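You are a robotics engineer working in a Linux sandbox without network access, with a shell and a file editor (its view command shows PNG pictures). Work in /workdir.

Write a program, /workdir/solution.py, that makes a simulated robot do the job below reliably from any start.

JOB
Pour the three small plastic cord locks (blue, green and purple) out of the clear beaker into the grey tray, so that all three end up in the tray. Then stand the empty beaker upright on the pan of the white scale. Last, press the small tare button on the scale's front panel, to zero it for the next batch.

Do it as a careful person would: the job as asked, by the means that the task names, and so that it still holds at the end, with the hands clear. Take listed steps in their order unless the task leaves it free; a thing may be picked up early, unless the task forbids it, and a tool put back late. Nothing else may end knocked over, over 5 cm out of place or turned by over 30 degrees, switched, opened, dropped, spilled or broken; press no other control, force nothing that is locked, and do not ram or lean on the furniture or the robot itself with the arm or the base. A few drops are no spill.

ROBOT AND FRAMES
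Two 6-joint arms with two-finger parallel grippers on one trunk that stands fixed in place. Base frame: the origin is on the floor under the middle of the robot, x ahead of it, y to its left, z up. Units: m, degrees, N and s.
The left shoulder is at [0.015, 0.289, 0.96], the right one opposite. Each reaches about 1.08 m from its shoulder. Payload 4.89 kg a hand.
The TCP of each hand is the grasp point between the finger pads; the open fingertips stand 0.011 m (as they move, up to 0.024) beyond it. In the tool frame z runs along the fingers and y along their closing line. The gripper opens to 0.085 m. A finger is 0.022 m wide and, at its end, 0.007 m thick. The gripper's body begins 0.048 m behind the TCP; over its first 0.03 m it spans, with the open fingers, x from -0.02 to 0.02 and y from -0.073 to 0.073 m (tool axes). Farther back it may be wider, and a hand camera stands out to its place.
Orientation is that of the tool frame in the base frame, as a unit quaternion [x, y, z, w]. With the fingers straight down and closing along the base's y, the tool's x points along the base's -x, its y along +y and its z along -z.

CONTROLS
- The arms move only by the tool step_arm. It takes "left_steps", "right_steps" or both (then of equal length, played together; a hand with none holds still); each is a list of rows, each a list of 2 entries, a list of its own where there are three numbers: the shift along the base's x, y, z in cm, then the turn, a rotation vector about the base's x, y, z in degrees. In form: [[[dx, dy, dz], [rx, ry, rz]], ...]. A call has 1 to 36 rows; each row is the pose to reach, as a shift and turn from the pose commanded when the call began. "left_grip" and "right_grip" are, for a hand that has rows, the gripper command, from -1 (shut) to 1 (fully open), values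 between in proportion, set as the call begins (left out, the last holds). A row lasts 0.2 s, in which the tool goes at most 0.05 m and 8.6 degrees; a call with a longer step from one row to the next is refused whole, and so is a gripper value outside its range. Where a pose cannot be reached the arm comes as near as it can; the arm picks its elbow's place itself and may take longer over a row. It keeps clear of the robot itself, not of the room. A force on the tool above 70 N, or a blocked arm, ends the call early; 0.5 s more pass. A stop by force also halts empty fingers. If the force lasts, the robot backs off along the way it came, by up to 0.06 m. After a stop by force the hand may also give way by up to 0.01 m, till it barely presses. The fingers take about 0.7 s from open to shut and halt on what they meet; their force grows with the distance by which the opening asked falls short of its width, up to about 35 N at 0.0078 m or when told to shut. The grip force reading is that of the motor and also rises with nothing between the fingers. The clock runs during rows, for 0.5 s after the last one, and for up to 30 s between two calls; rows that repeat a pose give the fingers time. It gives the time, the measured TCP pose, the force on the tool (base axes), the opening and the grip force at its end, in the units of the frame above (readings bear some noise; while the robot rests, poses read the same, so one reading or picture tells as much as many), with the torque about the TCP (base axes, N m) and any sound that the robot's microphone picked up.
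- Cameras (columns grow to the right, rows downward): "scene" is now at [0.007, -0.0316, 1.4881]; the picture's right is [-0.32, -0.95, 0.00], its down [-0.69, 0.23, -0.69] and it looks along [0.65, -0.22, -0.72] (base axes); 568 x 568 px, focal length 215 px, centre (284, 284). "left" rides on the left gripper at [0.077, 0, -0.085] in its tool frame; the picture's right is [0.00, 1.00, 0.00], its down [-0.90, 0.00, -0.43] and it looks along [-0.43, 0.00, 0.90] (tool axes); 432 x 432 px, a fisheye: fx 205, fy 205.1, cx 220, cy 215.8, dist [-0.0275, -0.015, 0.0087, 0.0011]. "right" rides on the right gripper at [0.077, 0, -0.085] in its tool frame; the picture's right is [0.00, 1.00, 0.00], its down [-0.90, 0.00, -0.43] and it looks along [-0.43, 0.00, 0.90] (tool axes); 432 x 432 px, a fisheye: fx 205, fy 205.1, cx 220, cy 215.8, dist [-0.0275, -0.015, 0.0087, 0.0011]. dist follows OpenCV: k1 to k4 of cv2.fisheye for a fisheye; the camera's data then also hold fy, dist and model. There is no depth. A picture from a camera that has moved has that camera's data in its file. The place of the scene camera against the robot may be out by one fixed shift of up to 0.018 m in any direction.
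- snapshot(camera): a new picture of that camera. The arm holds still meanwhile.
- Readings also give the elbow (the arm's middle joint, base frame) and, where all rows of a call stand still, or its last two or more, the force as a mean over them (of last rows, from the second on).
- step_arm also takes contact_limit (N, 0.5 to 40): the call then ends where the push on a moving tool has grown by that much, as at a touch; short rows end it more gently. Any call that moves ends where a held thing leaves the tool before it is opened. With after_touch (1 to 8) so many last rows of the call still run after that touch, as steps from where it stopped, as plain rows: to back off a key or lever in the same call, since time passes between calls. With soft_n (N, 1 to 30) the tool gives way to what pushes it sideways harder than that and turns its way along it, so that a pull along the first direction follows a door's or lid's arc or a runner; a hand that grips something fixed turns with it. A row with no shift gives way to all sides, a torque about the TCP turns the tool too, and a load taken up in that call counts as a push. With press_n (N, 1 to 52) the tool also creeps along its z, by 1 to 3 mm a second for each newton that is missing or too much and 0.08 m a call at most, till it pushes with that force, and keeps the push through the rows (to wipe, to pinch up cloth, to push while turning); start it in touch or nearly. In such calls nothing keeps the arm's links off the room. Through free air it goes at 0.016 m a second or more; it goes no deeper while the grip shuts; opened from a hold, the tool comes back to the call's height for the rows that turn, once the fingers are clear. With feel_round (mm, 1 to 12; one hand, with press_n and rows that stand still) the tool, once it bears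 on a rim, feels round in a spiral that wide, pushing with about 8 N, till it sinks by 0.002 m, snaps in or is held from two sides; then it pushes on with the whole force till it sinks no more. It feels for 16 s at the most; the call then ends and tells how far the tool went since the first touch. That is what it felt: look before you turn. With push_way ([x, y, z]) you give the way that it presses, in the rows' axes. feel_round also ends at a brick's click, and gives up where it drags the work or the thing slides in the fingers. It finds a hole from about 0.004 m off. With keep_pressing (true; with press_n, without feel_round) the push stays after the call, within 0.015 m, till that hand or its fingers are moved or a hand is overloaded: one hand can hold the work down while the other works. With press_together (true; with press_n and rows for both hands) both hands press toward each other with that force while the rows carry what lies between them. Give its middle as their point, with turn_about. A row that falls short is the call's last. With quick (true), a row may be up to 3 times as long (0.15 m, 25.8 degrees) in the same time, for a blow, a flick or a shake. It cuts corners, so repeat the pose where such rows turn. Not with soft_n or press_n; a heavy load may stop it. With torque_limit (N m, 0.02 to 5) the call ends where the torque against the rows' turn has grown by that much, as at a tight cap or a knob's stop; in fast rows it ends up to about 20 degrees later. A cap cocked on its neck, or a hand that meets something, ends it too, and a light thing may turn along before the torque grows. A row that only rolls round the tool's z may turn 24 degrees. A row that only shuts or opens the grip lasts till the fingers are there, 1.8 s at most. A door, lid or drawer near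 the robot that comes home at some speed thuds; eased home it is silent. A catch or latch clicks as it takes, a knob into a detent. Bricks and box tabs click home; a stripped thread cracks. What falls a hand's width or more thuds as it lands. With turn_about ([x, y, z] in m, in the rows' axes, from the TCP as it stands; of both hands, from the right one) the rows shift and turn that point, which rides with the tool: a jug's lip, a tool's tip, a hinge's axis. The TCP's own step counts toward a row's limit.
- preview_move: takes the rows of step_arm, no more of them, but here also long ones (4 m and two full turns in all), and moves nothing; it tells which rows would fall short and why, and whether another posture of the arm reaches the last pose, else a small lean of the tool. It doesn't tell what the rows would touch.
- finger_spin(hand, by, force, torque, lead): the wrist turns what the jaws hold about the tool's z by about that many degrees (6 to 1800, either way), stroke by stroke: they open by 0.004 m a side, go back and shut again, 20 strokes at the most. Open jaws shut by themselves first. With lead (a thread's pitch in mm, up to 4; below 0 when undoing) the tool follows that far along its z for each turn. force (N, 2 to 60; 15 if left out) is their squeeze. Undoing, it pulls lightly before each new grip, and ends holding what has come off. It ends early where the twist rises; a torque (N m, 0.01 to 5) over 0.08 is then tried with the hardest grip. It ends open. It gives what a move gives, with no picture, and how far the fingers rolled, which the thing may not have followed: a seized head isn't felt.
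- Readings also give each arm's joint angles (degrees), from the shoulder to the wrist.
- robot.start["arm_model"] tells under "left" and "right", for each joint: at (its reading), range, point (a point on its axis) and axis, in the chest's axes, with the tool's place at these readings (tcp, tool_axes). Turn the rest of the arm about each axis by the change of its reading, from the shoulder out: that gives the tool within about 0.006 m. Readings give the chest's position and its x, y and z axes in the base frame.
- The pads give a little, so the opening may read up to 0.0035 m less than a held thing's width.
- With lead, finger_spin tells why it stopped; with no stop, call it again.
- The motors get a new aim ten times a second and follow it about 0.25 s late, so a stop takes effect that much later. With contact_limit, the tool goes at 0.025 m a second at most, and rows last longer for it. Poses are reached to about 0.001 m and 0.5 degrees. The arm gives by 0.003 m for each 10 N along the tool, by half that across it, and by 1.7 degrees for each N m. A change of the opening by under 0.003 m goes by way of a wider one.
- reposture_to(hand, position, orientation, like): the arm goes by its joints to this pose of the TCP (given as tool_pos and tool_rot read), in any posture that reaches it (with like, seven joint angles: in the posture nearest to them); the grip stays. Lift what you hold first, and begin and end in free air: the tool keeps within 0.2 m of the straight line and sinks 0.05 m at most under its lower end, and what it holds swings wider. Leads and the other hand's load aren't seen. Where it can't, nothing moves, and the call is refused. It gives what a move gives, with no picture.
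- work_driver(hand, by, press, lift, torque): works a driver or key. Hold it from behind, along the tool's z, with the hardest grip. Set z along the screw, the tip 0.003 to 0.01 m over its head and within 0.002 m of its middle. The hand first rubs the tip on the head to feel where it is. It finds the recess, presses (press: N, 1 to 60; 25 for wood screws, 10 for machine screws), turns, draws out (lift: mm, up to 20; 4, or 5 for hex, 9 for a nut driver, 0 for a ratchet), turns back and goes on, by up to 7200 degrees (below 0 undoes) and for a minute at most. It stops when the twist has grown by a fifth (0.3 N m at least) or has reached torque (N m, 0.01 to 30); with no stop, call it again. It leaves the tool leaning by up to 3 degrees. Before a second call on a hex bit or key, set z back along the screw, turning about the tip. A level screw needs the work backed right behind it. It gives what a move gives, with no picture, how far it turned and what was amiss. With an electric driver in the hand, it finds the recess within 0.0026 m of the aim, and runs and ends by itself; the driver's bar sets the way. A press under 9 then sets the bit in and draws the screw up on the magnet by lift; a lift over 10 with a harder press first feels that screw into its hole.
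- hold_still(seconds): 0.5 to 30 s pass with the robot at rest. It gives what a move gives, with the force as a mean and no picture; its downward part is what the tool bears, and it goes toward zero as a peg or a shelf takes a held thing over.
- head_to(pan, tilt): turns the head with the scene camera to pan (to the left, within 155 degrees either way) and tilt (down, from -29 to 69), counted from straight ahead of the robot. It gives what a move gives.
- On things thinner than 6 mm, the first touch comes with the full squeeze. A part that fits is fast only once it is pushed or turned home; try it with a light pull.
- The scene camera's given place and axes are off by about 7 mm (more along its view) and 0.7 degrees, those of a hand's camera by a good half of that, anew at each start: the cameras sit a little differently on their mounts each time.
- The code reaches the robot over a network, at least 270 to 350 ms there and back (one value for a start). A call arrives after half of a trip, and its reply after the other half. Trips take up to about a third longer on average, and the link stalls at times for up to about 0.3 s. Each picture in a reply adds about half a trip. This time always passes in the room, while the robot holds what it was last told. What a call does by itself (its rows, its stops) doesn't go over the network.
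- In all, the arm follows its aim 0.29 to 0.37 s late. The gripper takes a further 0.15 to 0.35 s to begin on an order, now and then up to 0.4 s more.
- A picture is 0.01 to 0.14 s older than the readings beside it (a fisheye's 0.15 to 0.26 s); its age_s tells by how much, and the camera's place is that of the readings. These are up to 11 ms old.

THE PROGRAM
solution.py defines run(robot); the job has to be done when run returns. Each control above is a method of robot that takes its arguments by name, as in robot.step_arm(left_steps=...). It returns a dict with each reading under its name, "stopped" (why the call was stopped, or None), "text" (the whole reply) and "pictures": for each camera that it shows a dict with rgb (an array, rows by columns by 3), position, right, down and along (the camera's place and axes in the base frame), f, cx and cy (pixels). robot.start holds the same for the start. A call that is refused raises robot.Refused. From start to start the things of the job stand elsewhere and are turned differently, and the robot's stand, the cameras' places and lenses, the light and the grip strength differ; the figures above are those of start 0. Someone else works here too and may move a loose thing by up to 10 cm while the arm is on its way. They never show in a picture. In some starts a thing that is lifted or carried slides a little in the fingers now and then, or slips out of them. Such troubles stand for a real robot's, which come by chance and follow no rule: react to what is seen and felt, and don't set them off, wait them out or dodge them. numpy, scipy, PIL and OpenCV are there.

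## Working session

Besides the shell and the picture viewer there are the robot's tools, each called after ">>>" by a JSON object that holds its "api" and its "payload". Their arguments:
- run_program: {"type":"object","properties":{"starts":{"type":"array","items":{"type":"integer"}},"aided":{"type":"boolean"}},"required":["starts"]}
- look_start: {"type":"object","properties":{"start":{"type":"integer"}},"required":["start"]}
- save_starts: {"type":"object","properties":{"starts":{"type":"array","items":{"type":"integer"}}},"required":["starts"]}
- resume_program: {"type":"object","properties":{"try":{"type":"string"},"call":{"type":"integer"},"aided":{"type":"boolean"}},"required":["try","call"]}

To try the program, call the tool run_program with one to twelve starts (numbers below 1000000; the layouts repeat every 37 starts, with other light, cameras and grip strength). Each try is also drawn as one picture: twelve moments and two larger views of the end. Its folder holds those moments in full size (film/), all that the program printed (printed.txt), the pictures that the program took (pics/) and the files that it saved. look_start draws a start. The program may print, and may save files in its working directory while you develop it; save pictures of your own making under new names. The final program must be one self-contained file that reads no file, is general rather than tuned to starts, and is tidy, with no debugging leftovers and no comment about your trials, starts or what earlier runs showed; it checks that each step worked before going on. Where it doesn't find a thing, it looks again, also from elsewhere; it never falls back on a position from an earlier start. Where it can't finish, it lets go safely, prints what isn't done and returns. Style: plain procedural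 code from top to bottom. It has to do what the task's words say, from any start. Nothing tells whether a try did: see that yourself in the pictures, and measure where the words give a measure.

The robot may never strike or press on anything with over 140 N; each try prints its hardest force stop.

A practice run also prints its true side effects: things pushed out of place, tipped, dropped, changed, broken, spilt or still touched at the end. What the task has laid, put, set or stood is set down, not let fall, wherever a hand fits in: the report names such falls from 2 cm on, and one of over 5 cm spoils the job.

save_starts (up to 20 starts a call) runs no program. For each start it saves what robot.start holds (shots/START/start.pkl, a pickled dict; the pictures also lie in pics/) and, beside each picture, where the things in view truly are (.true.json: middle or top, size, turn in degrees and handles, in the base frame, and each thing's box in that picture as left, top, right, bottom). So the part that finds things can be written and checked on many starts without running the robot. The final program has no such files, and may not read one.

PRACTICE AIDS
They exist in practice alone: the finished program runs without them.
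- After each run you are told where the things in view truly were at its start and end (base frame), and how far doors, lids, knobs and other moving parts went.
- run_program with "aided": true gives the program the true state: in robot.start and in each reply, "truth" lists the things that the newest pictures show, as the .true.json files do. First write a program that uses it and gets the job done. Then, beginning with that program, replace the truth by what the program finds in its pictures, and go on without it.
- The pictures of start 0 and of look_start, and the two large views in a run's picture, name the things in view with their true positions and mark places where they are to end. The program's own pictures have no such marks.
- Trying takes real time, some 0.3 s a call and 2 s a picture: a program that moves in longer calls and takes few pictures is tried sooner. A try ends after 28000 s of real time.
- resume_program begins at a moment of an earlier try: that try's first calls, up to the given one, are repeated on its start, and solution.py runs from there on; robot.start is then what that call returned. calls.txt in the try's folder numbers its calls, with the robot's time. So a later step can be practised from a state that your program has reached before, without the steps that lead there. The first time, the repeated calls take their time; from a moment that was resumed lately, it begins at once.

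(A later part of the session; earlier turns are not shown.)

View /workdir/pics/m.png

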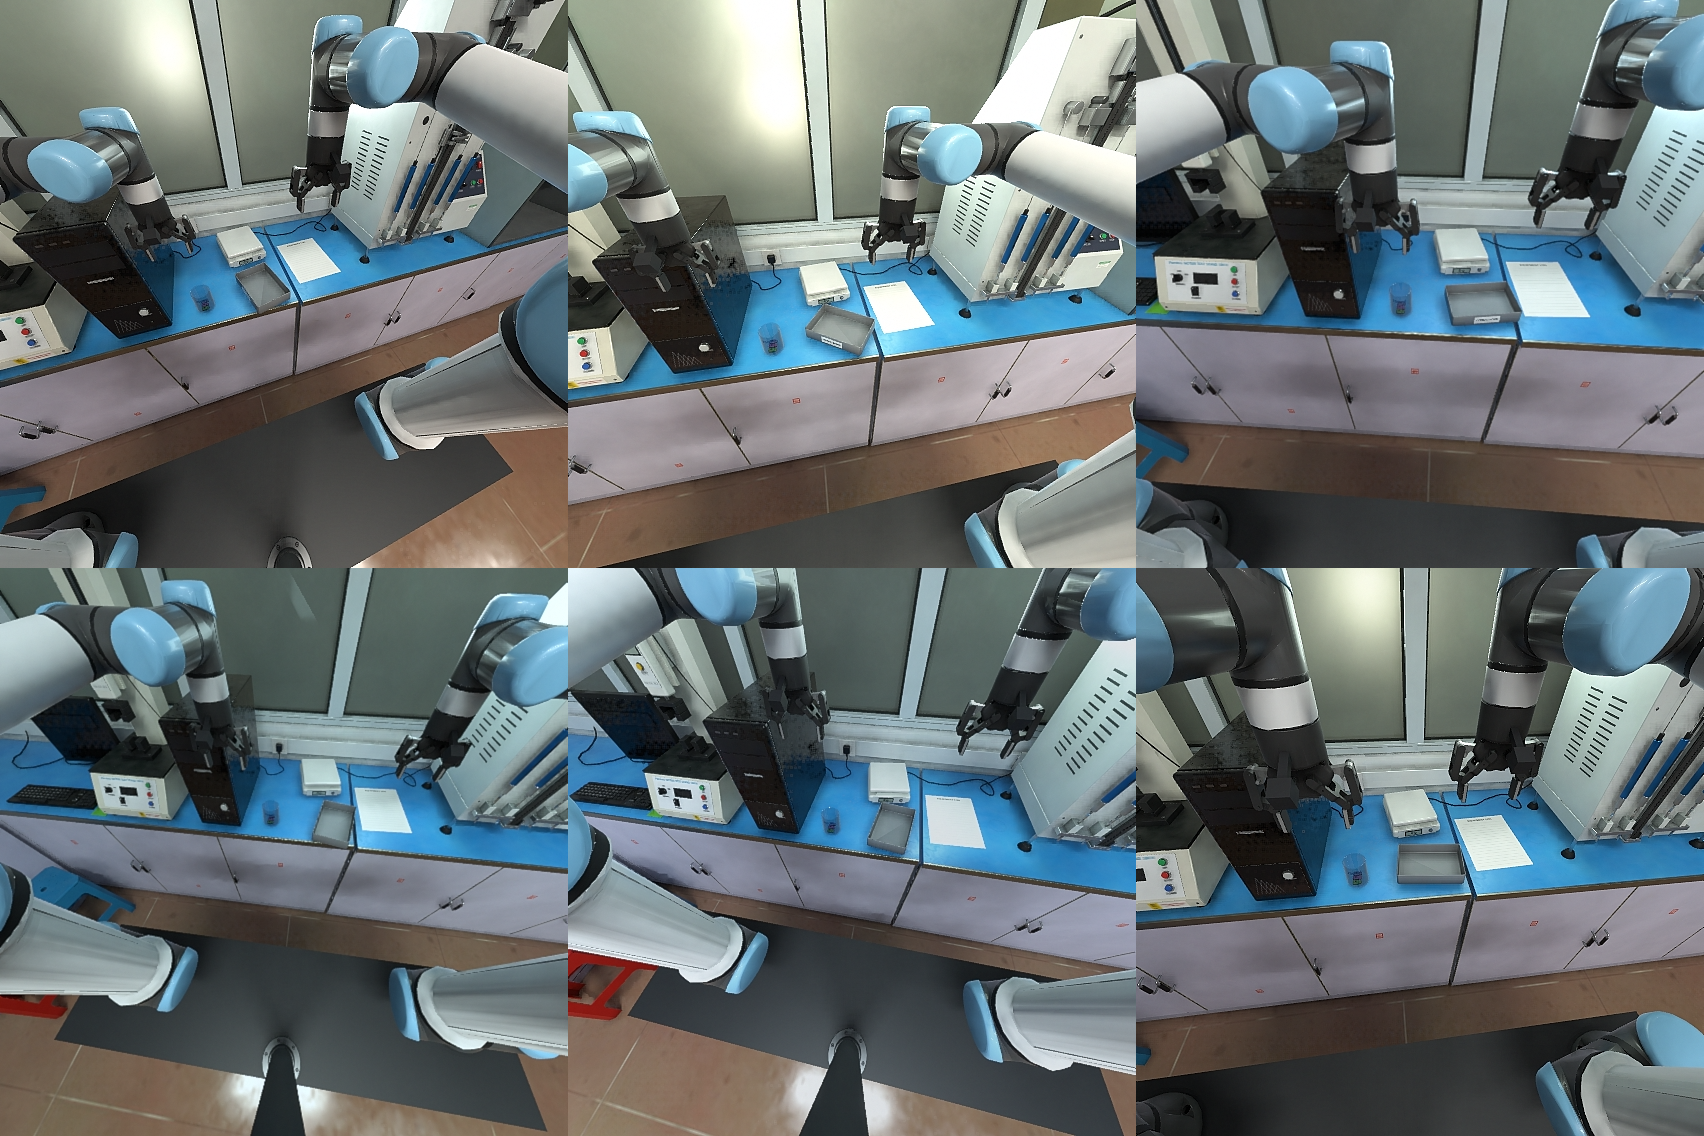

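View /workdir/pics/z.png

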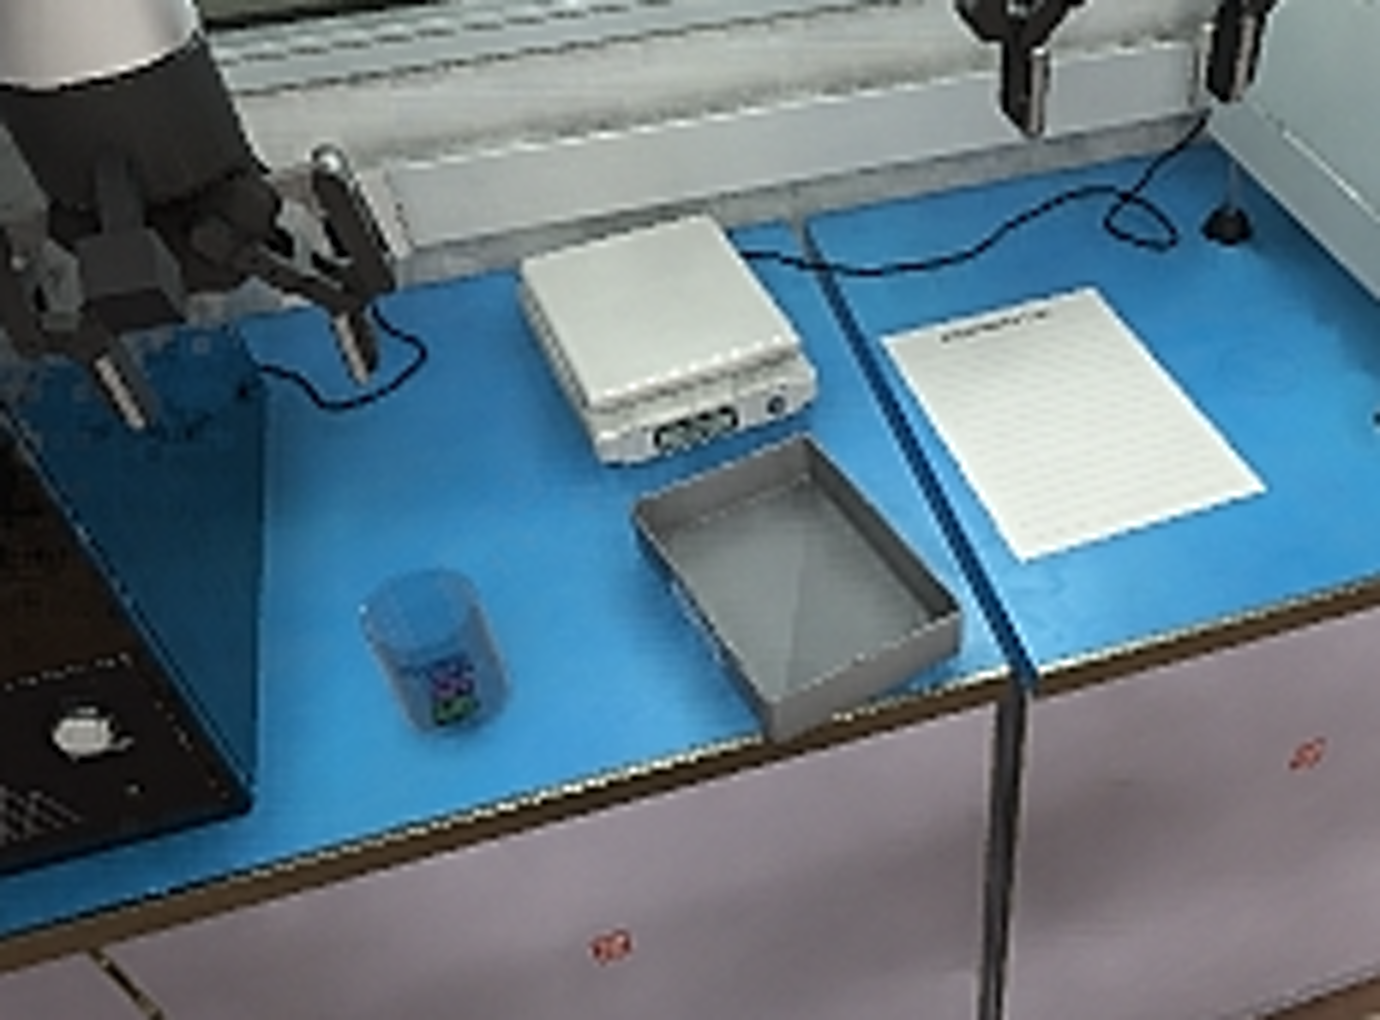

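View /workdir/pics/h.png

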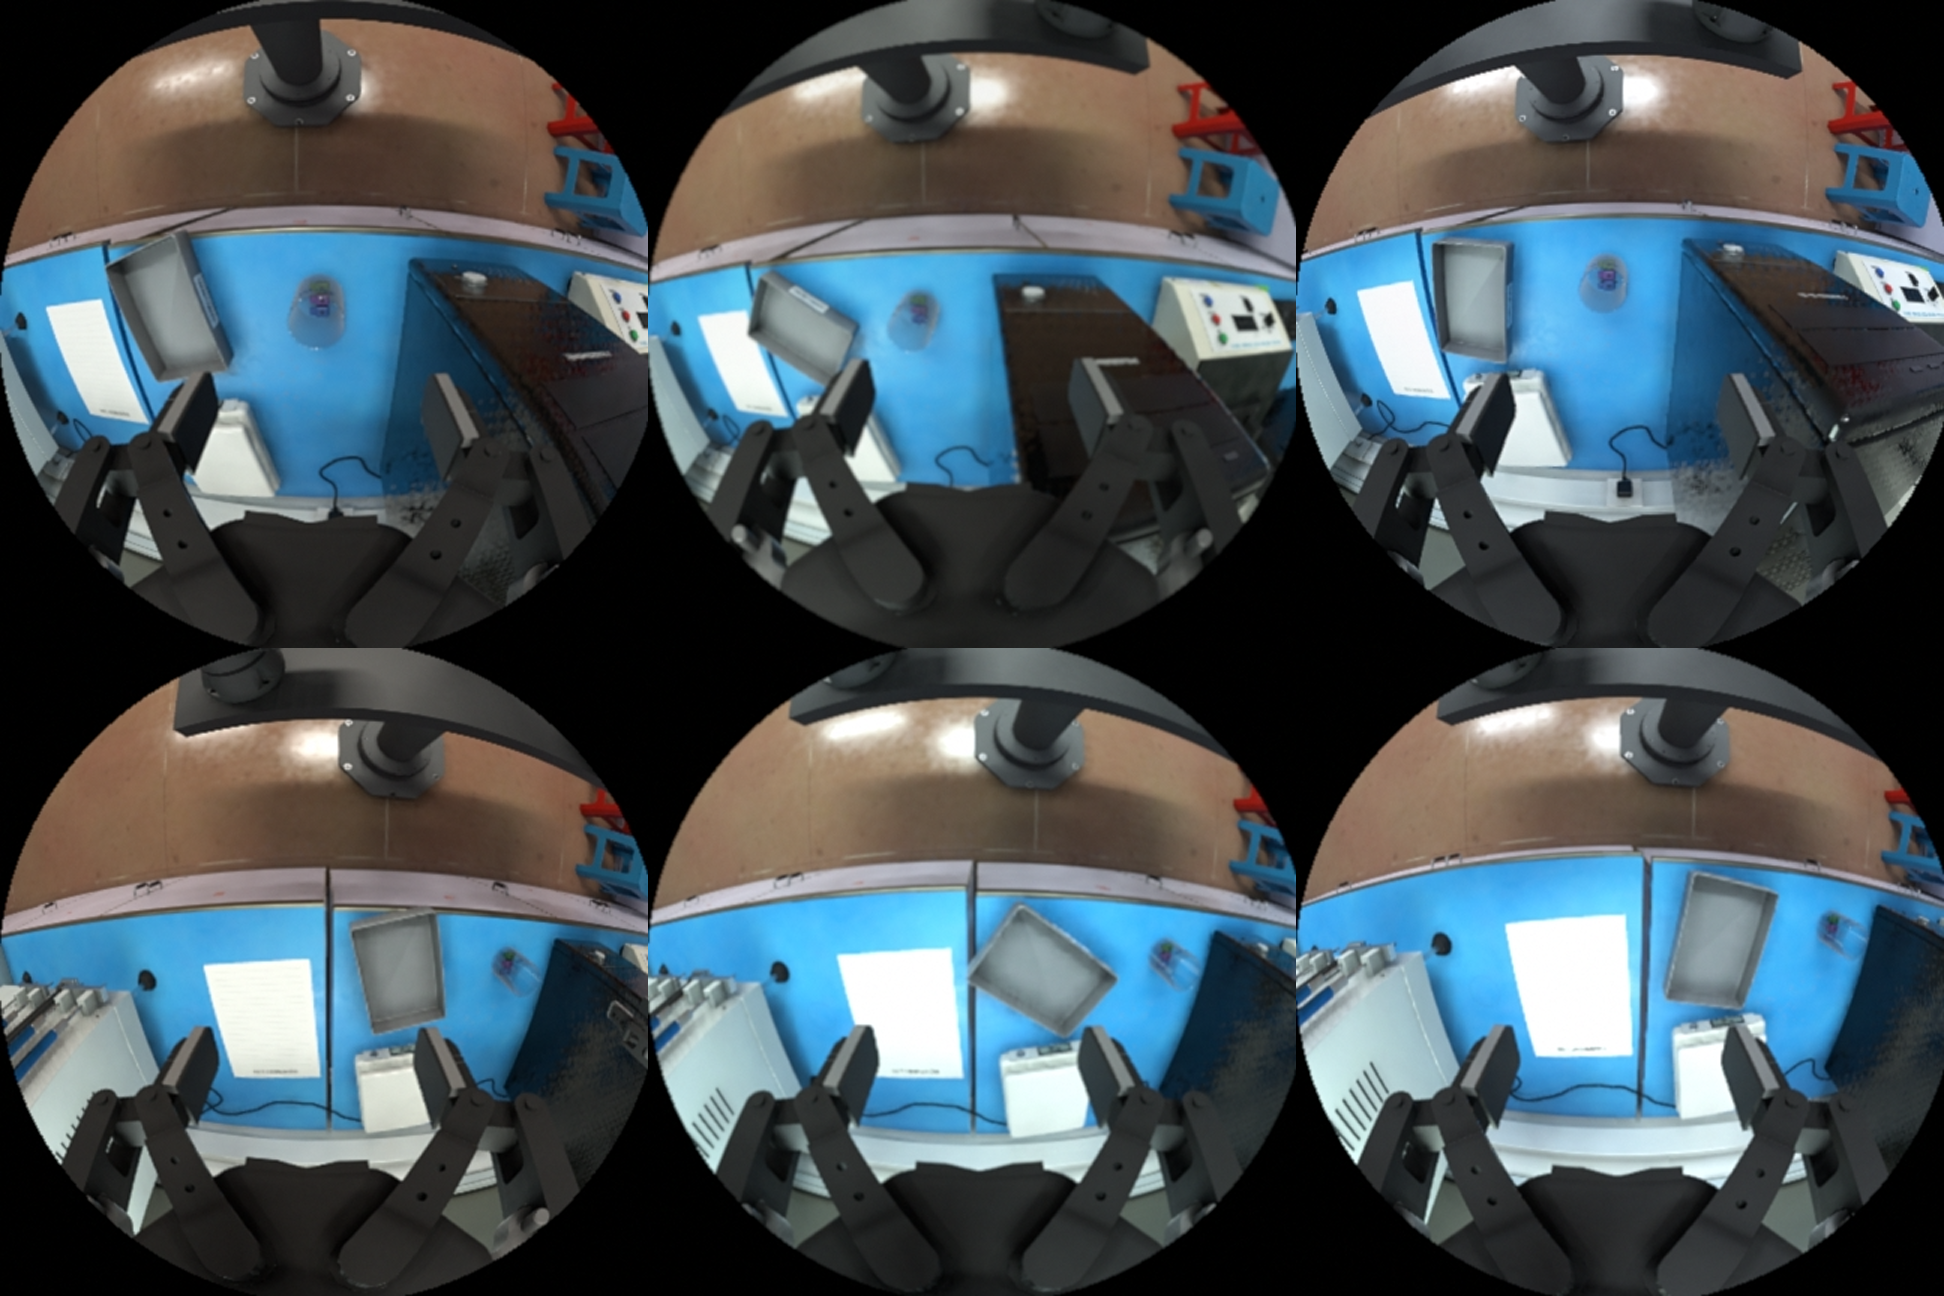

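```bash
mkdir -p /workdir/dev; cd /workdir; cat > dev/base.py <<'E'
import numpy as np, cv2, pickle
from scipy.spatial.transform import Rotation as Rot

def tool_frame(azimuth, pitch, roll=0.0):
    """z at this azimuth, pitched down; roll 0 = camera below/behind, 180 = camera on top."""
    a, p = np.radians([azimuth, pitch])
    z = np.array([np.cos(a)*np.cos(p), np.sin(a)*np.cos(p), -np.sin(p)])
    y = np.array([-np.sin(a), np.cos(a), 0.0])
    return Rot.from_matrix(np.column_stack([np.cross(y, z), y, z])) * Rot.from_euler('z', roll, degrees=True)

S = {}
def pose(hand):
    return np.array(S['r'][hand+'_tool_pos']), Rot.from_quat(S['r'][hand+'_tool_rot'])

def move(robot, hand, p, R=None, step=0.04, turn=7.0, grip=None, **kw):
    p0, R0 = pose(hand)
    R = R0 if R is None else R
    d = np.array(p)-p0; w = (R*R0.inv()).as_rotvec(degrees=True)
    n = int(max(1, np.ceil(np.linalg.norm(d)/step), np.ceil(np.linalg.norm(w)/turn)))
    k = min(n, 36)
    rows = [[(100*d*i/n).tolist(), (w*i/n).tolist()] for i in range(1, k+1)]
    a = {hand+'_steps': rows}
    if grip is not None: a[hand+'_grip'] = grip
    S['r'] = robot.step_arm(**a, **kw)
    if k < n and not S['r']['stopped']: return move(robot, hand, p, R, step, turn, **kw)
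    return S['r']

def truth(r, name):
    return [t for t in r['truth'] if t['name'] == name]
E
cat dev/base.py > solution.py; cat >> solution.py <<'E'
def run(robot):
    S['r'] = robot.start
    print(robot.start['truth'])
    pan = np.array(truth(robot.start,'parts scale pan')[0]['top'])
    r = move(robot,'left',[0.35,0.40,1.2])
    print(r['text'], r['pictures'].keys())
    for dx,dy,z,az,p in [(-0.15,0,1.05,8,70),(-0.10,-0.01,0.93,8,60),(-0.06,-0.05,0.91,8,60),(-0.06,0.04,0.91,8,60),(-0.08,-0.12,0.92,60,60),(0.0,-0.03,0.92,8,80)]:
        r = move(robot,'right',pan*[1,1,0]+[dx,dy,z],tool_frame(az,p))
        print(r['text'], r['pictures'].keys())
        r = robot.snapshot(camera='right')
        print(r.keys())
E
```

```text
(no output)
```

>>> {"api": "run_program", "payload": {"starts": [0], "aided": true}}

```text
start 0: the program ran to its end; ended at 20 s after 13 calls; force stops 0; side effects: none; picture: runs/003_start0/film.png
truly, at the start (base frame, m): beaker middle [0.63, 0.099, 0.845], turned -90.0 degrees; sample tray middle [0.644, -0.137, 0.823], turned -166.0 degrees; cord lock middle [0.612, 0.1, 0.809], turned -92.0 degrees; cord lock middle [0.63, 0.1, 0.809], turned -90.0 degrees; cord lock middle [0.648, 0.1, 0.809], turned -88.0 degrees; parts scale pan top [0.959, -0.102, 0.864], turned -82.0 degrees; computer power button middle [0.558, 0.268, 0.923], slid to -0.0 (shut 0.0, open 0.003); computer middle [0.788, 0.31, 1.012], turned -90.0 degrees
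truly, at the end (base frame, m): beaker middle [0.63, 0.099, 0.845], turned -90.0 degrees; sample tray middle [0.644, -0.137, 0.823], turned -166.0 degrees; cord lock middle [0.612, 0.1, 0.809], turned -92.0 degrees; cord lock middle [0.63, 0.1, 0.809], turned -90.0 degrees; cord lock middle [0.648, 0.1, 0.809], turned -88.0 degrees; parts scale pan top [0.959, -0.102, 0.864], turned -82.0 degrees; parts scale tare button middle [0.83, -0.173, 0.823], slid to -0.0 (shut 0.0, open 0.003); parts scale middle [0.954, -0.103, 0.832], turned -82.0 degrees; computer plug middle [1.11, 0.13, 0.89], turned -90.0 degrees; computer cord middle [1.034, 0.173, 0.814]; log sheet middle [0.78, -0.4, 0.8]; scale lead middle [1.059, -0.453, 0.812]; computer power button middle [0.558, 0.268, 0.923], slid to -0.0 (shut 0.0, open 0.003); pull tester up button middle [0.614, 0.597, 0.954], slid to -0.0 (shut 0.0, open 0.003); pull tester stop button middle [0.594, 0.597, 0.923], slid to -0.0 (shut 0.0, open 0.003); pull tester down button middle [0.575, 0.597, 0.891], slid to -0.0 (shut 0.0, open 0.003)
truly, parts that move: computer power button slides from 0 (shut) to 3 (open) mm: -0 at the start, -0 to -0 on the way, -0 at the end; pull tester up button slides from 0 (shut) to 3 (open) mm: -0 at the start, -0 to -0 on the way, -0 at the end; pull tester stop button slides from 0 (shut) to 3 (open) mm: -0 at the start, -0 to -0 on the way, -0 at the end; pull tester down button slides from 0 (shut) to 3 (open) mm: -0 at the start, -0 to -0 on the way, -0 at the end; parts scale tare button slides from 0 (shut) to 3 (open) mm: -0 at the start, -0 to -0 on the way, -0 at the end
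rasp_force: 0.1
left_joint angles: [-23.1, -30.5, 0.0, 103.2, 72.8, 90.0, -23.1]
left_elbow: [-0.1366, 0.3306, 1.3289]
right_tool_pos: [0.8978, -0.0624, 0.9094]
right_tool_rot: [-0.066, 0.964, 0.016, 0.257]
right_contact_force: [0.3, 0.5, 0.3]
right_moment: [-0.01, 0.02, -0.07]
right_finger_gap: 0.0853
right_grasp_force: 0.0
right_joint angles: [15.7, 52.1, 0.0, 60.7, 142.4, 94.0, 6.8]
right_elbow: [0.3826, -0.3225, 1.2237]
right joints allow a turn about the tool's z of: [160.0, -180.0]
chest position: [-0.0001, 0.0001, 0.96]
chest axes: [[1.0, 0.0001, 0.0001], [-0.0001, 1.0, -0.0001], [-0.0001, 0.0001, 1.0]]
head pan, tilt: [-18.7, 46.4] dict_keys([])
dict_keys(['stopped', 'text', 'taken', 'truth', 'pictures'])
t: 15.8
left_tool_pos: [0.3507, 0.3979, 1.2008]
left_tool_rot: [0.0, 1.0, 0.0, 0.0]
left_contact_force: [-1.0, 0.1, 0.2]
left_moment: [-0.01, -0.03, -0.03]
left_finger_gap: 0.085
left_grasp_force: 0.1
left_joint angles: [-23.1, -30.5, 0.0, 103.2, 72.8, 90.0, -23.1]
left_elbow: [-0.1366, 0.3306, 1.3289]
right_tool_pos: [0.8798, -0.2208, 0.9215]
right_tool_rot: [-0.483, 0.835, 0.132, 0.228]
right_contact_force: [1.2, -0.5, -0.8]
right_moment: [-0.02, -0.04, -0.01]
right_finger_gap: 0.0853
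right_grasp_force: 0.0
right_joint angles: [-3.2, 44.4, 0.0, 69.6, 128.9, 62.9, -59.7]
right_elbow: [0.3554, -0.4317, 1.2647]
right joints allow a turn about the tool's z of: [230.0, -110.0]
chest position: [-0.0, -0.0, 0.96]
chest axes: [[1.0, -0.0001, 0.0], [0.0001, 1.0, 0.0], [0.0, 0.0, 1.0]]
head pan, tilt: [-18.7, 46.4] dict_keys([])
dict_keys(['stopped', 'text', 'taken', 'truth', 'pictures'])
t: 19.1
left_tool_pos: [0.3507, 0.398, 1.2008]
left_tool_rot: [0.0, 1.0, 0.0, 0.0]
left_contact_force: [-0.2, 0.0, 0.4]
left_moment: [0.0, -0.01, 0.03]
left_finger_gap: 0.085
left_grasp_force: 0.0
left_joint angles: [-23.1, -30.5, 0.0, 103.2, 72.8, 90.0, -23.1]
left_elbow: [-0.1366, 0.3306, 1.3289]
right_tool_pos: [0.9593, -0.1322, 0.9196]
right_tool_rot: [-0.069, 0.994, 0.005, 0.084]
right_contact_force: [0.0, -0.2, 0.2]
right_moment: [-0.03, -0.01, 0.01]
right_finger_gap: 0.0853
right_grasp_force: 0.0
right_joint angles: [9.7, 74.1, 0.0, 6.3, 90.2, 90.4, 1.7]
right_elbow: [0.4608, -0.3424, 1.0768]
right joints allow a turn about the tool's z of: [170.0, -170.0]
chest position: [-0.0, -0.0, 0.96]
chest axes: [[1.0, 0.0001, 0.0], [-0.0001, 1.0, 0.0], [0.0, 0.0, 1.0]]
head pan, tilt: [-18.7, 46.4] dict_keys([])
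dict_keys(['stopped', 'text', 'taken', 'truth', 'pictures'])
```

```bash
cd /workdir; ls -R runs/003_start0; cat runs/003_start0/calls.txt | cut -c1-200; head -c 1500 runs/003_start0/printed.txt; cat > dev/grid.py <<'E'
import sys, cv2, numpy as np
out=sys.argv[1]; cols=int(sys.argv[2]); sc=float(sys.argv[3]); fs=sys.argv[4:]
ims=[cv2.imread(f) for f in fs]
h,w=ims[0].shape[:2]
ims=[cv2.resize(i,(int(w*sc),int(h*sc)),interpolation=cv2.INTER_CUBIC) for i in ims]
for i,f in zip(ims,fs): cv2.putText(i,f.split('/')[-1][:-4],(3,14),0,0.5,(0,255,255),1)
while len(ims)%cols: ims.append(ims[0]*0)
cv2.imwrite(out,np.vstack([np.hstack(ims[i:i+cols]) for i in range(0,len(ims),cols)]))
E
python3 dev/grid.py pics/g.png 3 1.5 runs/003_start0/pics/0*[1-9]_right.png
```

```text
runs/003_start0:
calls.txt
film
film.png
pics
printed.txt
solution.py

runs/003_start0/film:
00_0s.png
01_0s.png
02_6s.png
03_6s.png
04_6s.png
05_13s.png
06_13s.png
07_19s.png
08_19s.png
09_19s.png
10_20s.png
11_20s.png

runs/003_start0/pics:
000_left.json
000_left.png
000_right.json
000_right.png
000_scene.json
000_scene.png
004_right.json
004_right.png
006_right.json
006_right.png
008_right.json
008_right.png
011_right.json
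011_right.png
013_right.json
013_right.png
016_right.json
016_right.png
1 2.8 s step_arm
2 6.1 s step_arm
3 6.4 s snapshot
4 8.5 s step_arm
5 8.8 s snapshot
6 10.5 s step_arm
7 10.8 s snapshot
8 12.7 s step_arm
9 13.0 s snapshot
10 15.8 s step_arm
11 16.2 s snapshot
12 19.1 s step_arm
13 19.5 s snapshot
[{'name': 'beaker', 'centre': [0.63, 0.099, 0.845], 'size': [0.07, 0.07, 0.09], 'yaw': -90.0, 'tilt': 0, 'foot_top_z': [0.8, 0.89]}, {'name': 'sample tray', 'centre': [0.644, -0.137, 0.823], 'size': [0.22, 0.15, 0.045], 'yaw': -166.0, 'tilt': 0, 'foot_top_z': [0.8, 0.846]}, {'name': 'cord lock', 'centre': [0.612, 0.1, 0.809], 'size': [0.028, 0.017, 0.011], 'yaw': -92.0, 'tilt': 0, 'foot_top_z': [0.804, 0.815]}, {'name': 'cord lock', 'centre': [0.63, 0.1, 0.809], 'size': [0.028, 0.017, 0.011], 'yaw': -90.0, 'tilt': 0, 'foot_top_z': [0.804, 0.815]}, {'name': 'cord lock', 'centre': [0.648, 0.1, 0.809], 'size': [0.028, 0.017, 0.011], 'yaw': -88.0, 'tilt': 0, 'foot_top_z': [0.804, 0.815]}, {'name': 'parts scale pan', 'top': [0.959, -0.102, 0.864], 'size': [0.16, 0.2], 'yaw': -82.0}, {'name': 'computer power button', 'centre': [0.558, 0.268, 0.923], 'handles': [[0.556, 0.268, 0.923]], 'moves': 'slides', 'axis': [1.0, 0.0, 0.0], 'now': -0.0, 'shut_open': [0.0, 0.003]}, {'name': 'computer', 'centre': [0.788, 0.31, 1.012], 'size': [0.18, 0.445, 0.425], 'yaw': -90.0, 'tilt': 0, 'foot_top_z': [0.8, 1.225]}]
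t: 2.8
left_tool_pos: [0.3505, 0.398, 1.2006]
left_tool_rot: [0.0, 1.0, -0.001, 0.001]
left_contact_force: [-0.5, -0.1, 0.4]
left_moment: [0.0, -0.01, 0.02]
left_finger_gap: 0.085
left_grasp_force: 0.1
left_joint angles: [-23.2, -30.5, 0.0, 103.3, 72.8, 89.9, -23.2]
left_elbow: [-0.1355, 0.33, 1.3224]
right_tool_pos: [0.4877, -0.2763, 1.2284]
right_tool_rot: [0.0, 1.0, 0.0, 0.0]
righ
```

View /workdir/pics/g.png

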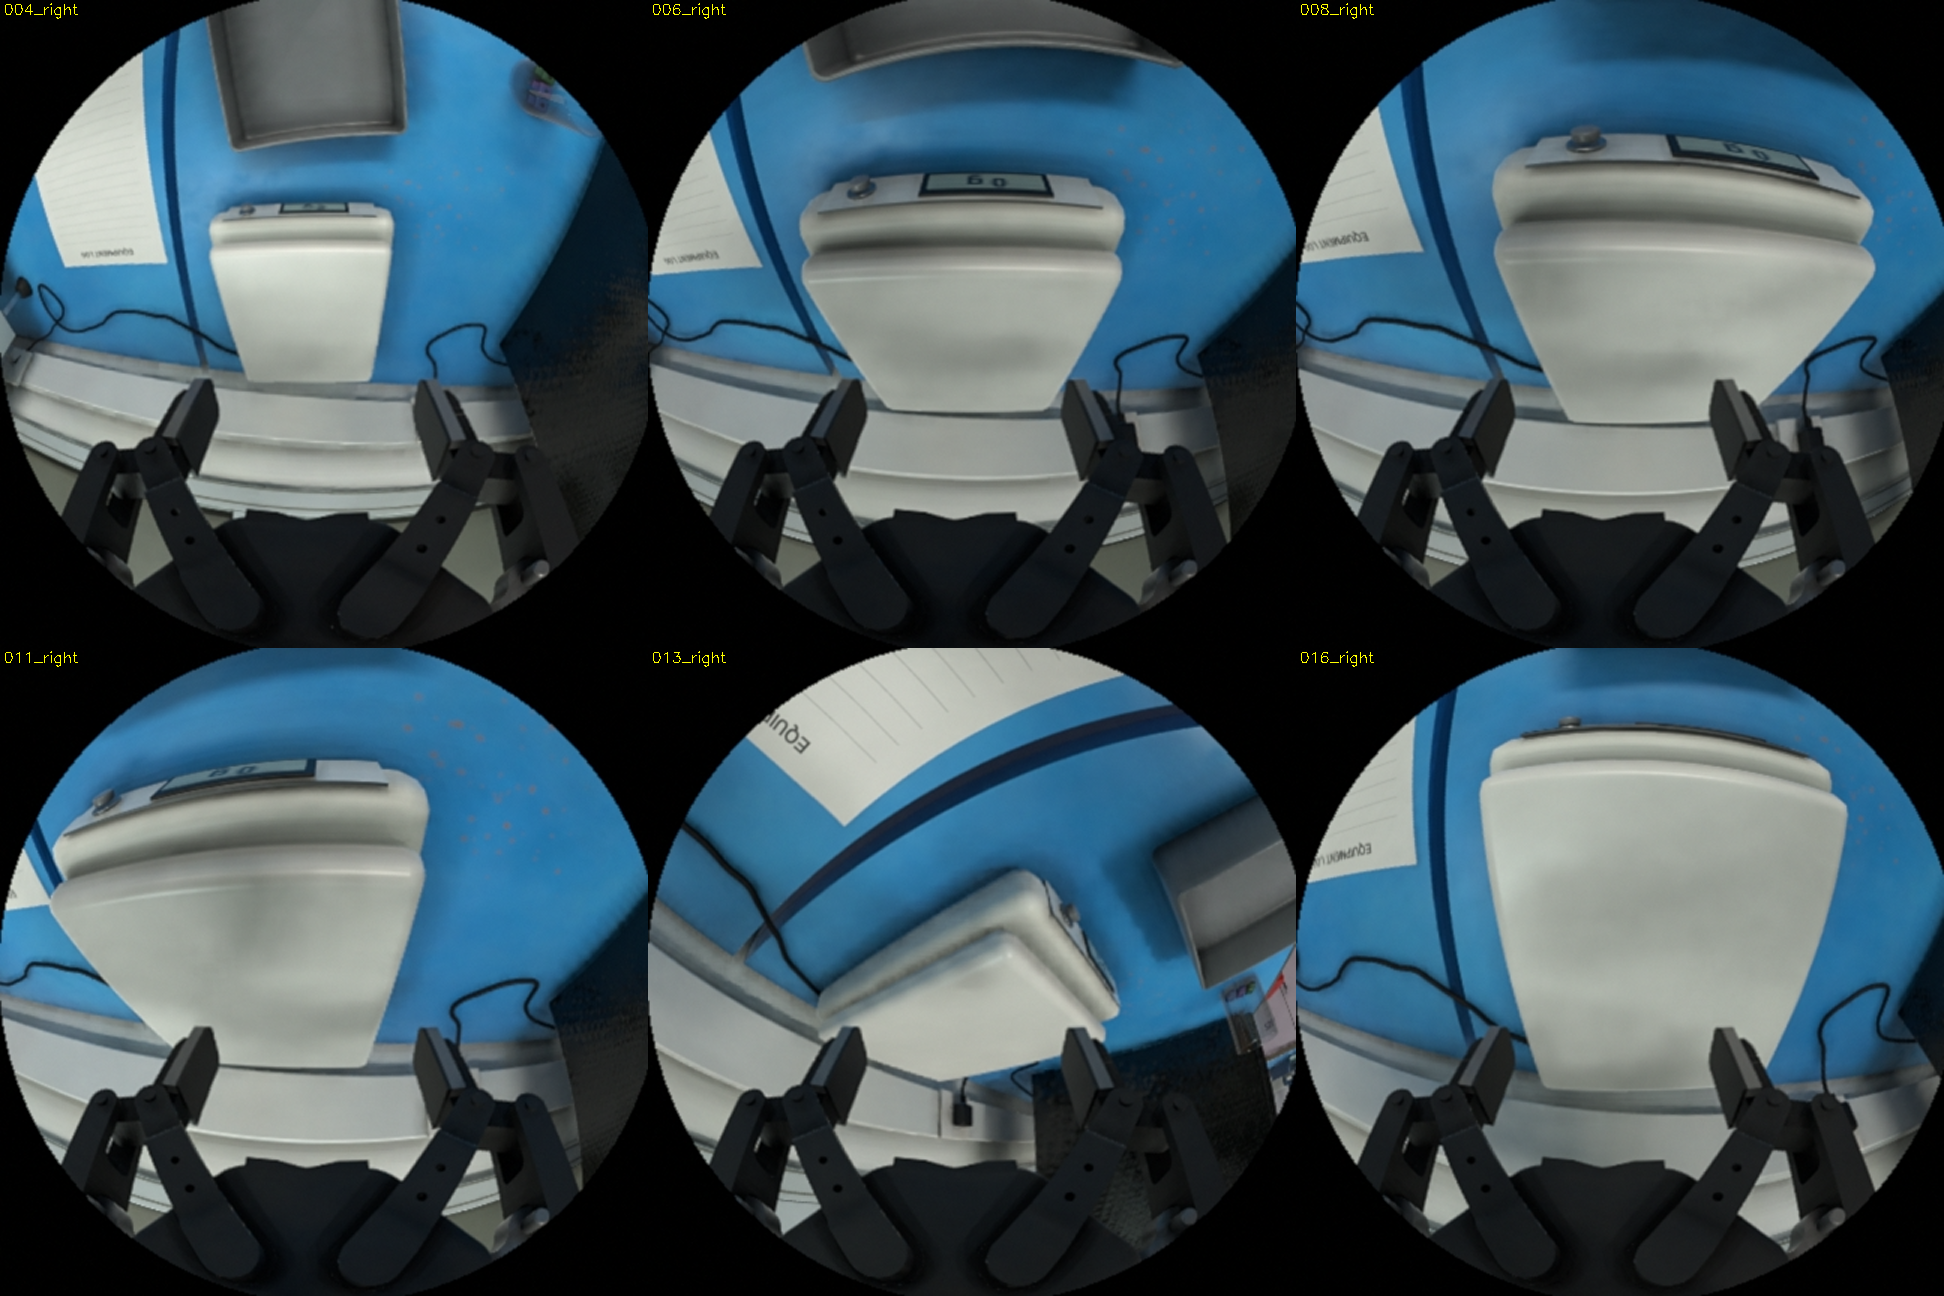

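View /workdir/runs/003_start0/film.png

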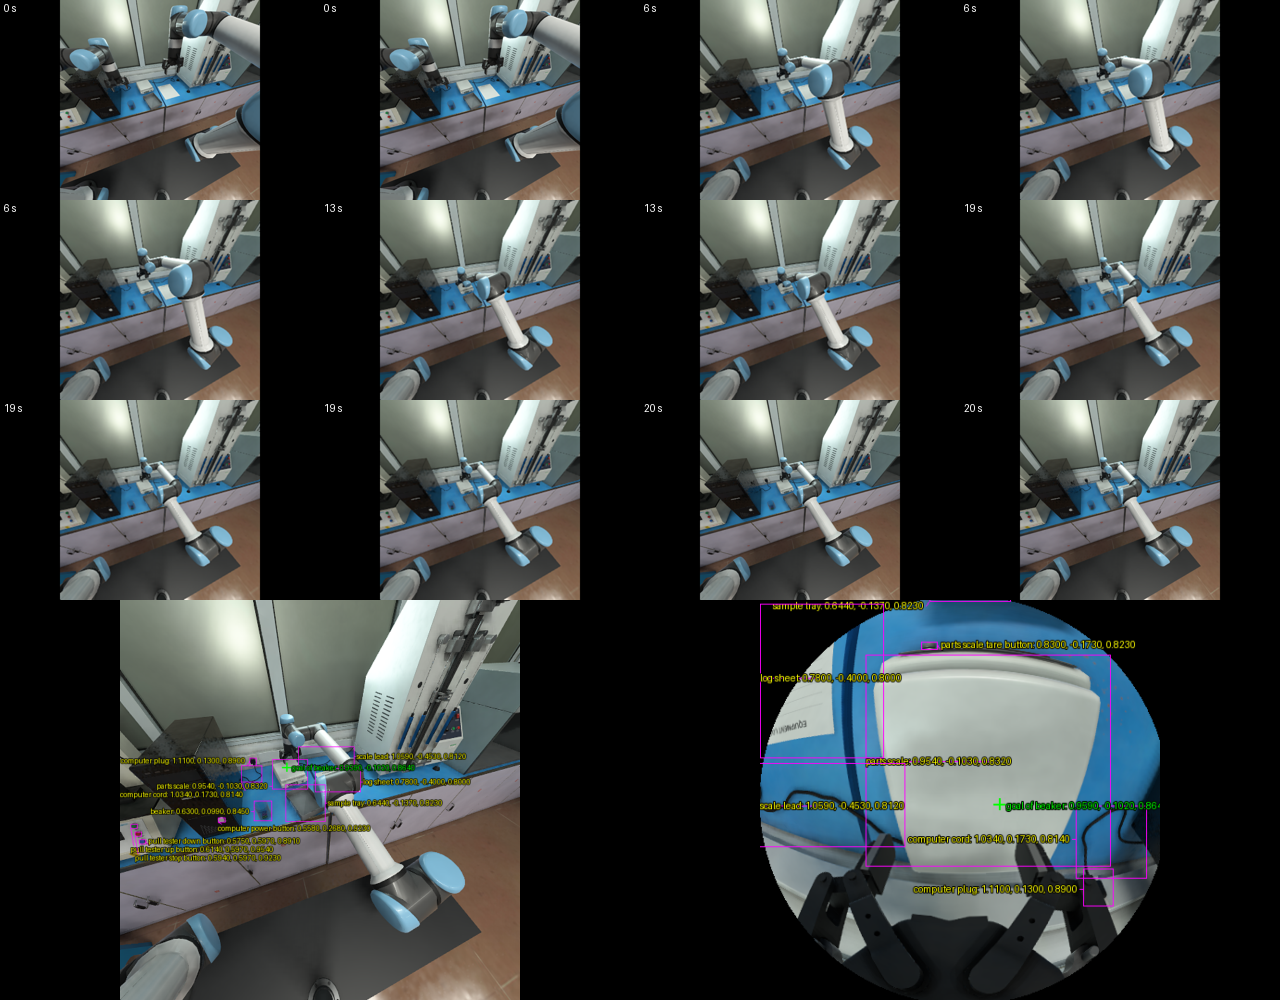

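```bash
cd /workdir; cat dev/base.py > solution.py; cat >> solution.py <<'E'
def run(robot):
    S['r'] = robot.start
    pan = np.array(truth(robot.start,'parts scale pan')[0]['top'])
    b = np.array(truth(robot.start,'beaker')[0]['centre'])
    log=[]
    def snap(c='right'):
        r = robot.snapshot(camera=c); log.append((dict(S['r']),dict(r))); return r
    r = move(robot,'left',[0.35,0.40,1.2])
    r = robot.head_to(pan=0,tilt=40); snap('scene')
    for dx,dy,z,az,p,g in [(-0.15,-0.05,1.0,8,50,1),(-0.15,-0.08,0.92,8,40,1),(-0.13,-0.08,0.90,8,40,-1),(-0.13,-0.08,0.90,8,40,0.65)]:
        r = move(robot,'right',pan*[1,1,0]+[dx,dy,z],tool_frame(az,p),grip=g)
        r = robot.hold_still(seconds=1)
        r = snap()
    for t in r['truth']: print(t)
    move(robot,'right',[0.55,-0.15,1.08],tool_frame(20,30),grip=1)
    R=tool_frame(25,20,180)
    for like in ([20,10,0,110,10,-90,0],):
        try:
            r=robot.reposture_to(hand='right',position=(b+[-0.15,-0.08,0.2]).tolist(),orientation=R.as_quat().tolist(),like=like)
            S['r']=r
            print(r['text'])
        except robot.Refused as e: print('refused',e); return
    snap(); snap('scene')
    for d,z in [(0.12,0.1),(0.1,0.05),(0.07,0.02)]:
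        r=move(robot,'right',b+[-d*np.cos(np.radians(25)),-d*np.sin(np.radians(25)),z],R); print(r['right_joint angles'],r['stopped']); snap()
    snap('scene'); snap('left')
    pickle.dump(log,open('log.pkl','wb'))
E
```

```text
(no output)
```

>>> {"api": "run_program", "payload": {"starts": [0], "aided": true}}

```text
start 0: the program ran to its end; ended at 40 s after 27 calls; force stops 0; side effects: none; picture: runs/004_start0/film.png
truly, at the start (base frame, m): beaker middle [0.63, 0.099, 0.845], turned -90.0 degrees; sample tray middle [0.644, -0.137, 0.823], turned -166.0 degrees; cord lock middle [0.612, 0.1, 0.809], turned -92.0 degrees; cord lock middle [0.63, 0.1, 0.809], turned -90.0 degrees; cord lock middle [0.648, 0.1, 0.809], turned -88.0 degrees; parts scale pan top [0.959, -0.102, 0.864], turned -82.0 degrees; computer power button middle [0.558, 0.268, 0.923], slid to -0.0 (shut 0.0, open 0.003); computer middle [0.788, 0.31, 1.012], turned -90.0 degrees
truly, at the end (base frame, m): beaker middle [0.63, 0.099, 0.845], turned -90.0 degrees; sample tray middle [0.644, -0.137, 0.823], turned -166.0 degrees; cord lock middle [0.612, 0.1, 0.809], turned -92.0 degrees; cord lock middle [0.63, 0.1, 0.809], turned -90.0 degrees; cord lock middle [0.648, 0.1, 0.809], turned -88.0 degrees; parts scale pan top [0.959, -0.102, 0.864], turned -82.0 degrees; parts scale tare button middle [0.83, -0.173, 0.823], slid to -0.0 (shut 0.0, open 0.003); computer power button middle [0.558, 0.268, 0.923], slid to -0.0 (shut 0.0, open 0.003); computer middle [0.788, 0.31, 1.012], turned -90.0 degrees; parts scale middle [0.954, -0.103, 0.832], turned -82.0 degrees; pull tester down button middle [0.575, 0.597, 0.891], slid to -0.0 (shut 0.0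, open 0.003)
truly, parts that move: computer power button slides from 0 (shut) to 3 (open) mm: -0 at the start, -0 to -0 on the way, -0 at the end; pull tester up button slides from 0 (shut) to 3 (open) mm: -0 at the start, -0 to -0 on the way, -0 at the end; pull tester stop button slides from 0 (shut) to 3 (open) mm: -0 at the start, -0 to -0 on the way, -0 at the end; pull tester down button slides from 0 (shut) to 3 (open) mm: -0 at the start, -0 to -0 on the way, -0 at the end; parts scale tare button slides from 0 (shut) to 3 (open) mm: -0 at the start, -0 to -0 on the way, -0 at the end
: [0.99, 0.14, 0.0], 'now': -0.0, 'shut_open': [0.0, 0.003]}
{'name': 'parts scale', 'centre': [0.954, -0.103, 0.832], 'size': [0.19, 0.25, 0.064], 'yaw': -82.0, 'tilt': 0, 'foot_top_z': [0.8, 0.864]}
{'name': 'log sheet', 'centre': [0.78, -0.4, 0.8], 'corners': [[0.934, -0.497, 0.801], [0.923, -0.288, 0.801], [0.626, -0.303, 0.8], [0.637, -0.513, 0.8]], 'top_z': 0.801}
{'name': 'scale lead', 'centre': [1.059, -0.453, 0.812], 'corners': [[1.111, -0.72, 0.886], [1.084, -0.08, 0.82], [1.084, -0.08, 0.82], [0.975, -0.601, 0.803]], 'top_z': 0.9}
{'name': 'computer power button', 'centre': [0.558, 0.268, 0.923], 'handles': [[0.556, 0.268, 0.923]], 'moves': 'slides', 'axis': [1.0, 0.0, 0.0], 'now': -0.0, 'shut_open': [0.0, 0.003]}
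{'name': 'pull tester up button', 'centre': [0.614, 0.597, 0.954], 'handles': [[0.612, 0.597, 0.955]], 'moves': 'slides', 'axis': [0.85, 0.0, -0.53], 'now': -0.0, 'shut_open': [0.0, 0.003]}
{'name': 'computer plug', 'centre': [1.11, 0.13, 0.89], 'size': [0.036, 0.04, 0.043], 'yaw': -90.0, 'tilt': 90, 'foot_top_z': [0.87, 0.91]}
{'name': 'computer cord', 'centre': [1.034, 0.173, 0.814], 'corners': [[1.1, 0.128, 0.846], [1.022, 0.28, 0.848], [1.014, 0.28, 0.86], [1.025, 0.097, 0.803]], 'top_z': 0.86}
{'name': 'pull tester stop button', 'centre': [0.594, 0.597, 0.923], 'handles': [[0.592, 0.597, 0.924]], 'moves': 'slides', 'axis': [0.85, 0.0, -0.53], 'now': -0.0, 'shut_open': [0.0, 0.003]}
{'name': 'pull tester down button', 'centre': [0.575, 0.597, 0.891], 'handles': [[0.572, 0.597, 0.892]], 'moves': 'slides', 'axis': [0.85, 0.0, -0.53], 'now': -0.0, 'shut_open': [0.0, 0.003]}
t: 31.3
left_tool_pos: [0.3507, 0.398, 1.2008]
left_tool_rot: [0.0, 1.0, 0.0, 0.0]
left_contact_force: [0.2, 0.2, 0.8]
left_moment: [0.02, 0.0, 0.01]
left_finger_gap: 0.085
left_grasp_force: 0.1
left_joint angles: [-23.1, -30.4, 0.0, 103.2, 72.8, 90.0, -23.1]
left_elbow: [-0.1366, 0.3306, 1.3289]
right_tool_pos: [0.48, 0.0195, 1.0452]
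right_tool_rot: [0.8, 0.176, 0.559, -0.124]
right_contact_force: [-1.0, -0.3, 0.2]
right_moment: [-0.01, 0.0, 0.01]
right_finger_gap: 0.0852
right_grasp_force: 0.1
right_joint angles: [38.8, 8.0, 0.0, 106.0, 3.3, -103.0, 5.0]
right_elbow: [0.1036, -0.3802, 1.3829]
chest position: [-0.0, -0.0, 0.96]
chest axes: [[1.0, 0.0, 0.0], [0.0, 1.0, 0.0], [0.0, 0.0, 1.0]]
head pan, tilt: [-0.1, 39.9]
[38.4, 20.8, 0.0, 106.1, 16.7, -102.4, 4.5] None
[37.5, 27.6, 0.0, 105.3, 22.7, -101.7, 4.2] None
[36.7, 32.8, 0.0, 101.5, 23.6, -100.8, 4.2] None
```

```bash
cd /workdir; grep -a tare runs/004_start0/printed.txt; ls runs/004_start0/pics/*.png;  python3 dev/grid.py pics/g.png 4 1.1 $(ls runs/004_start0/pics/*_right.png | tail -n +2); python3 dev/grid.py pics/g2.png 3 1.1 $(ls runs/004_start0/pics/*_scene.png | tail -n +2)
```

```text
{'name': 'parts scale tare button', 'centre': [0.83, -0.173, 0.823], 'handles': [[0.828, -0.173, 0.823]], 'moves': 'slides', 'axis': [0.99, 0.14, 0.0], 'now': -0.0, 'shut_open': [0.0, 0.003]}
runs/004_start0/pics/000_left.png
runs/004_start0/pics/000_right.png
runs/004_start0/pics/000_scene.png
runs/004_start0/pics/003_scene.png
runs/004_start0/pics/007_right.png
runs/004_start0/pics/010_right.png
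runs/004_start0/pics/014_right.png
runs/004_start0/pics/018_right.png
runs/004_start0/pics/022_right.png
runs/004_start0/pics/023_scene.png
runs/004_start0/pics/025_right.png
runs/004_start0/pics/027_right.png
runs/004_start0/pics/030_right.png
runs/004_start0/pics/031_scene.png
runs/004_start0/pics/032_left.png
```

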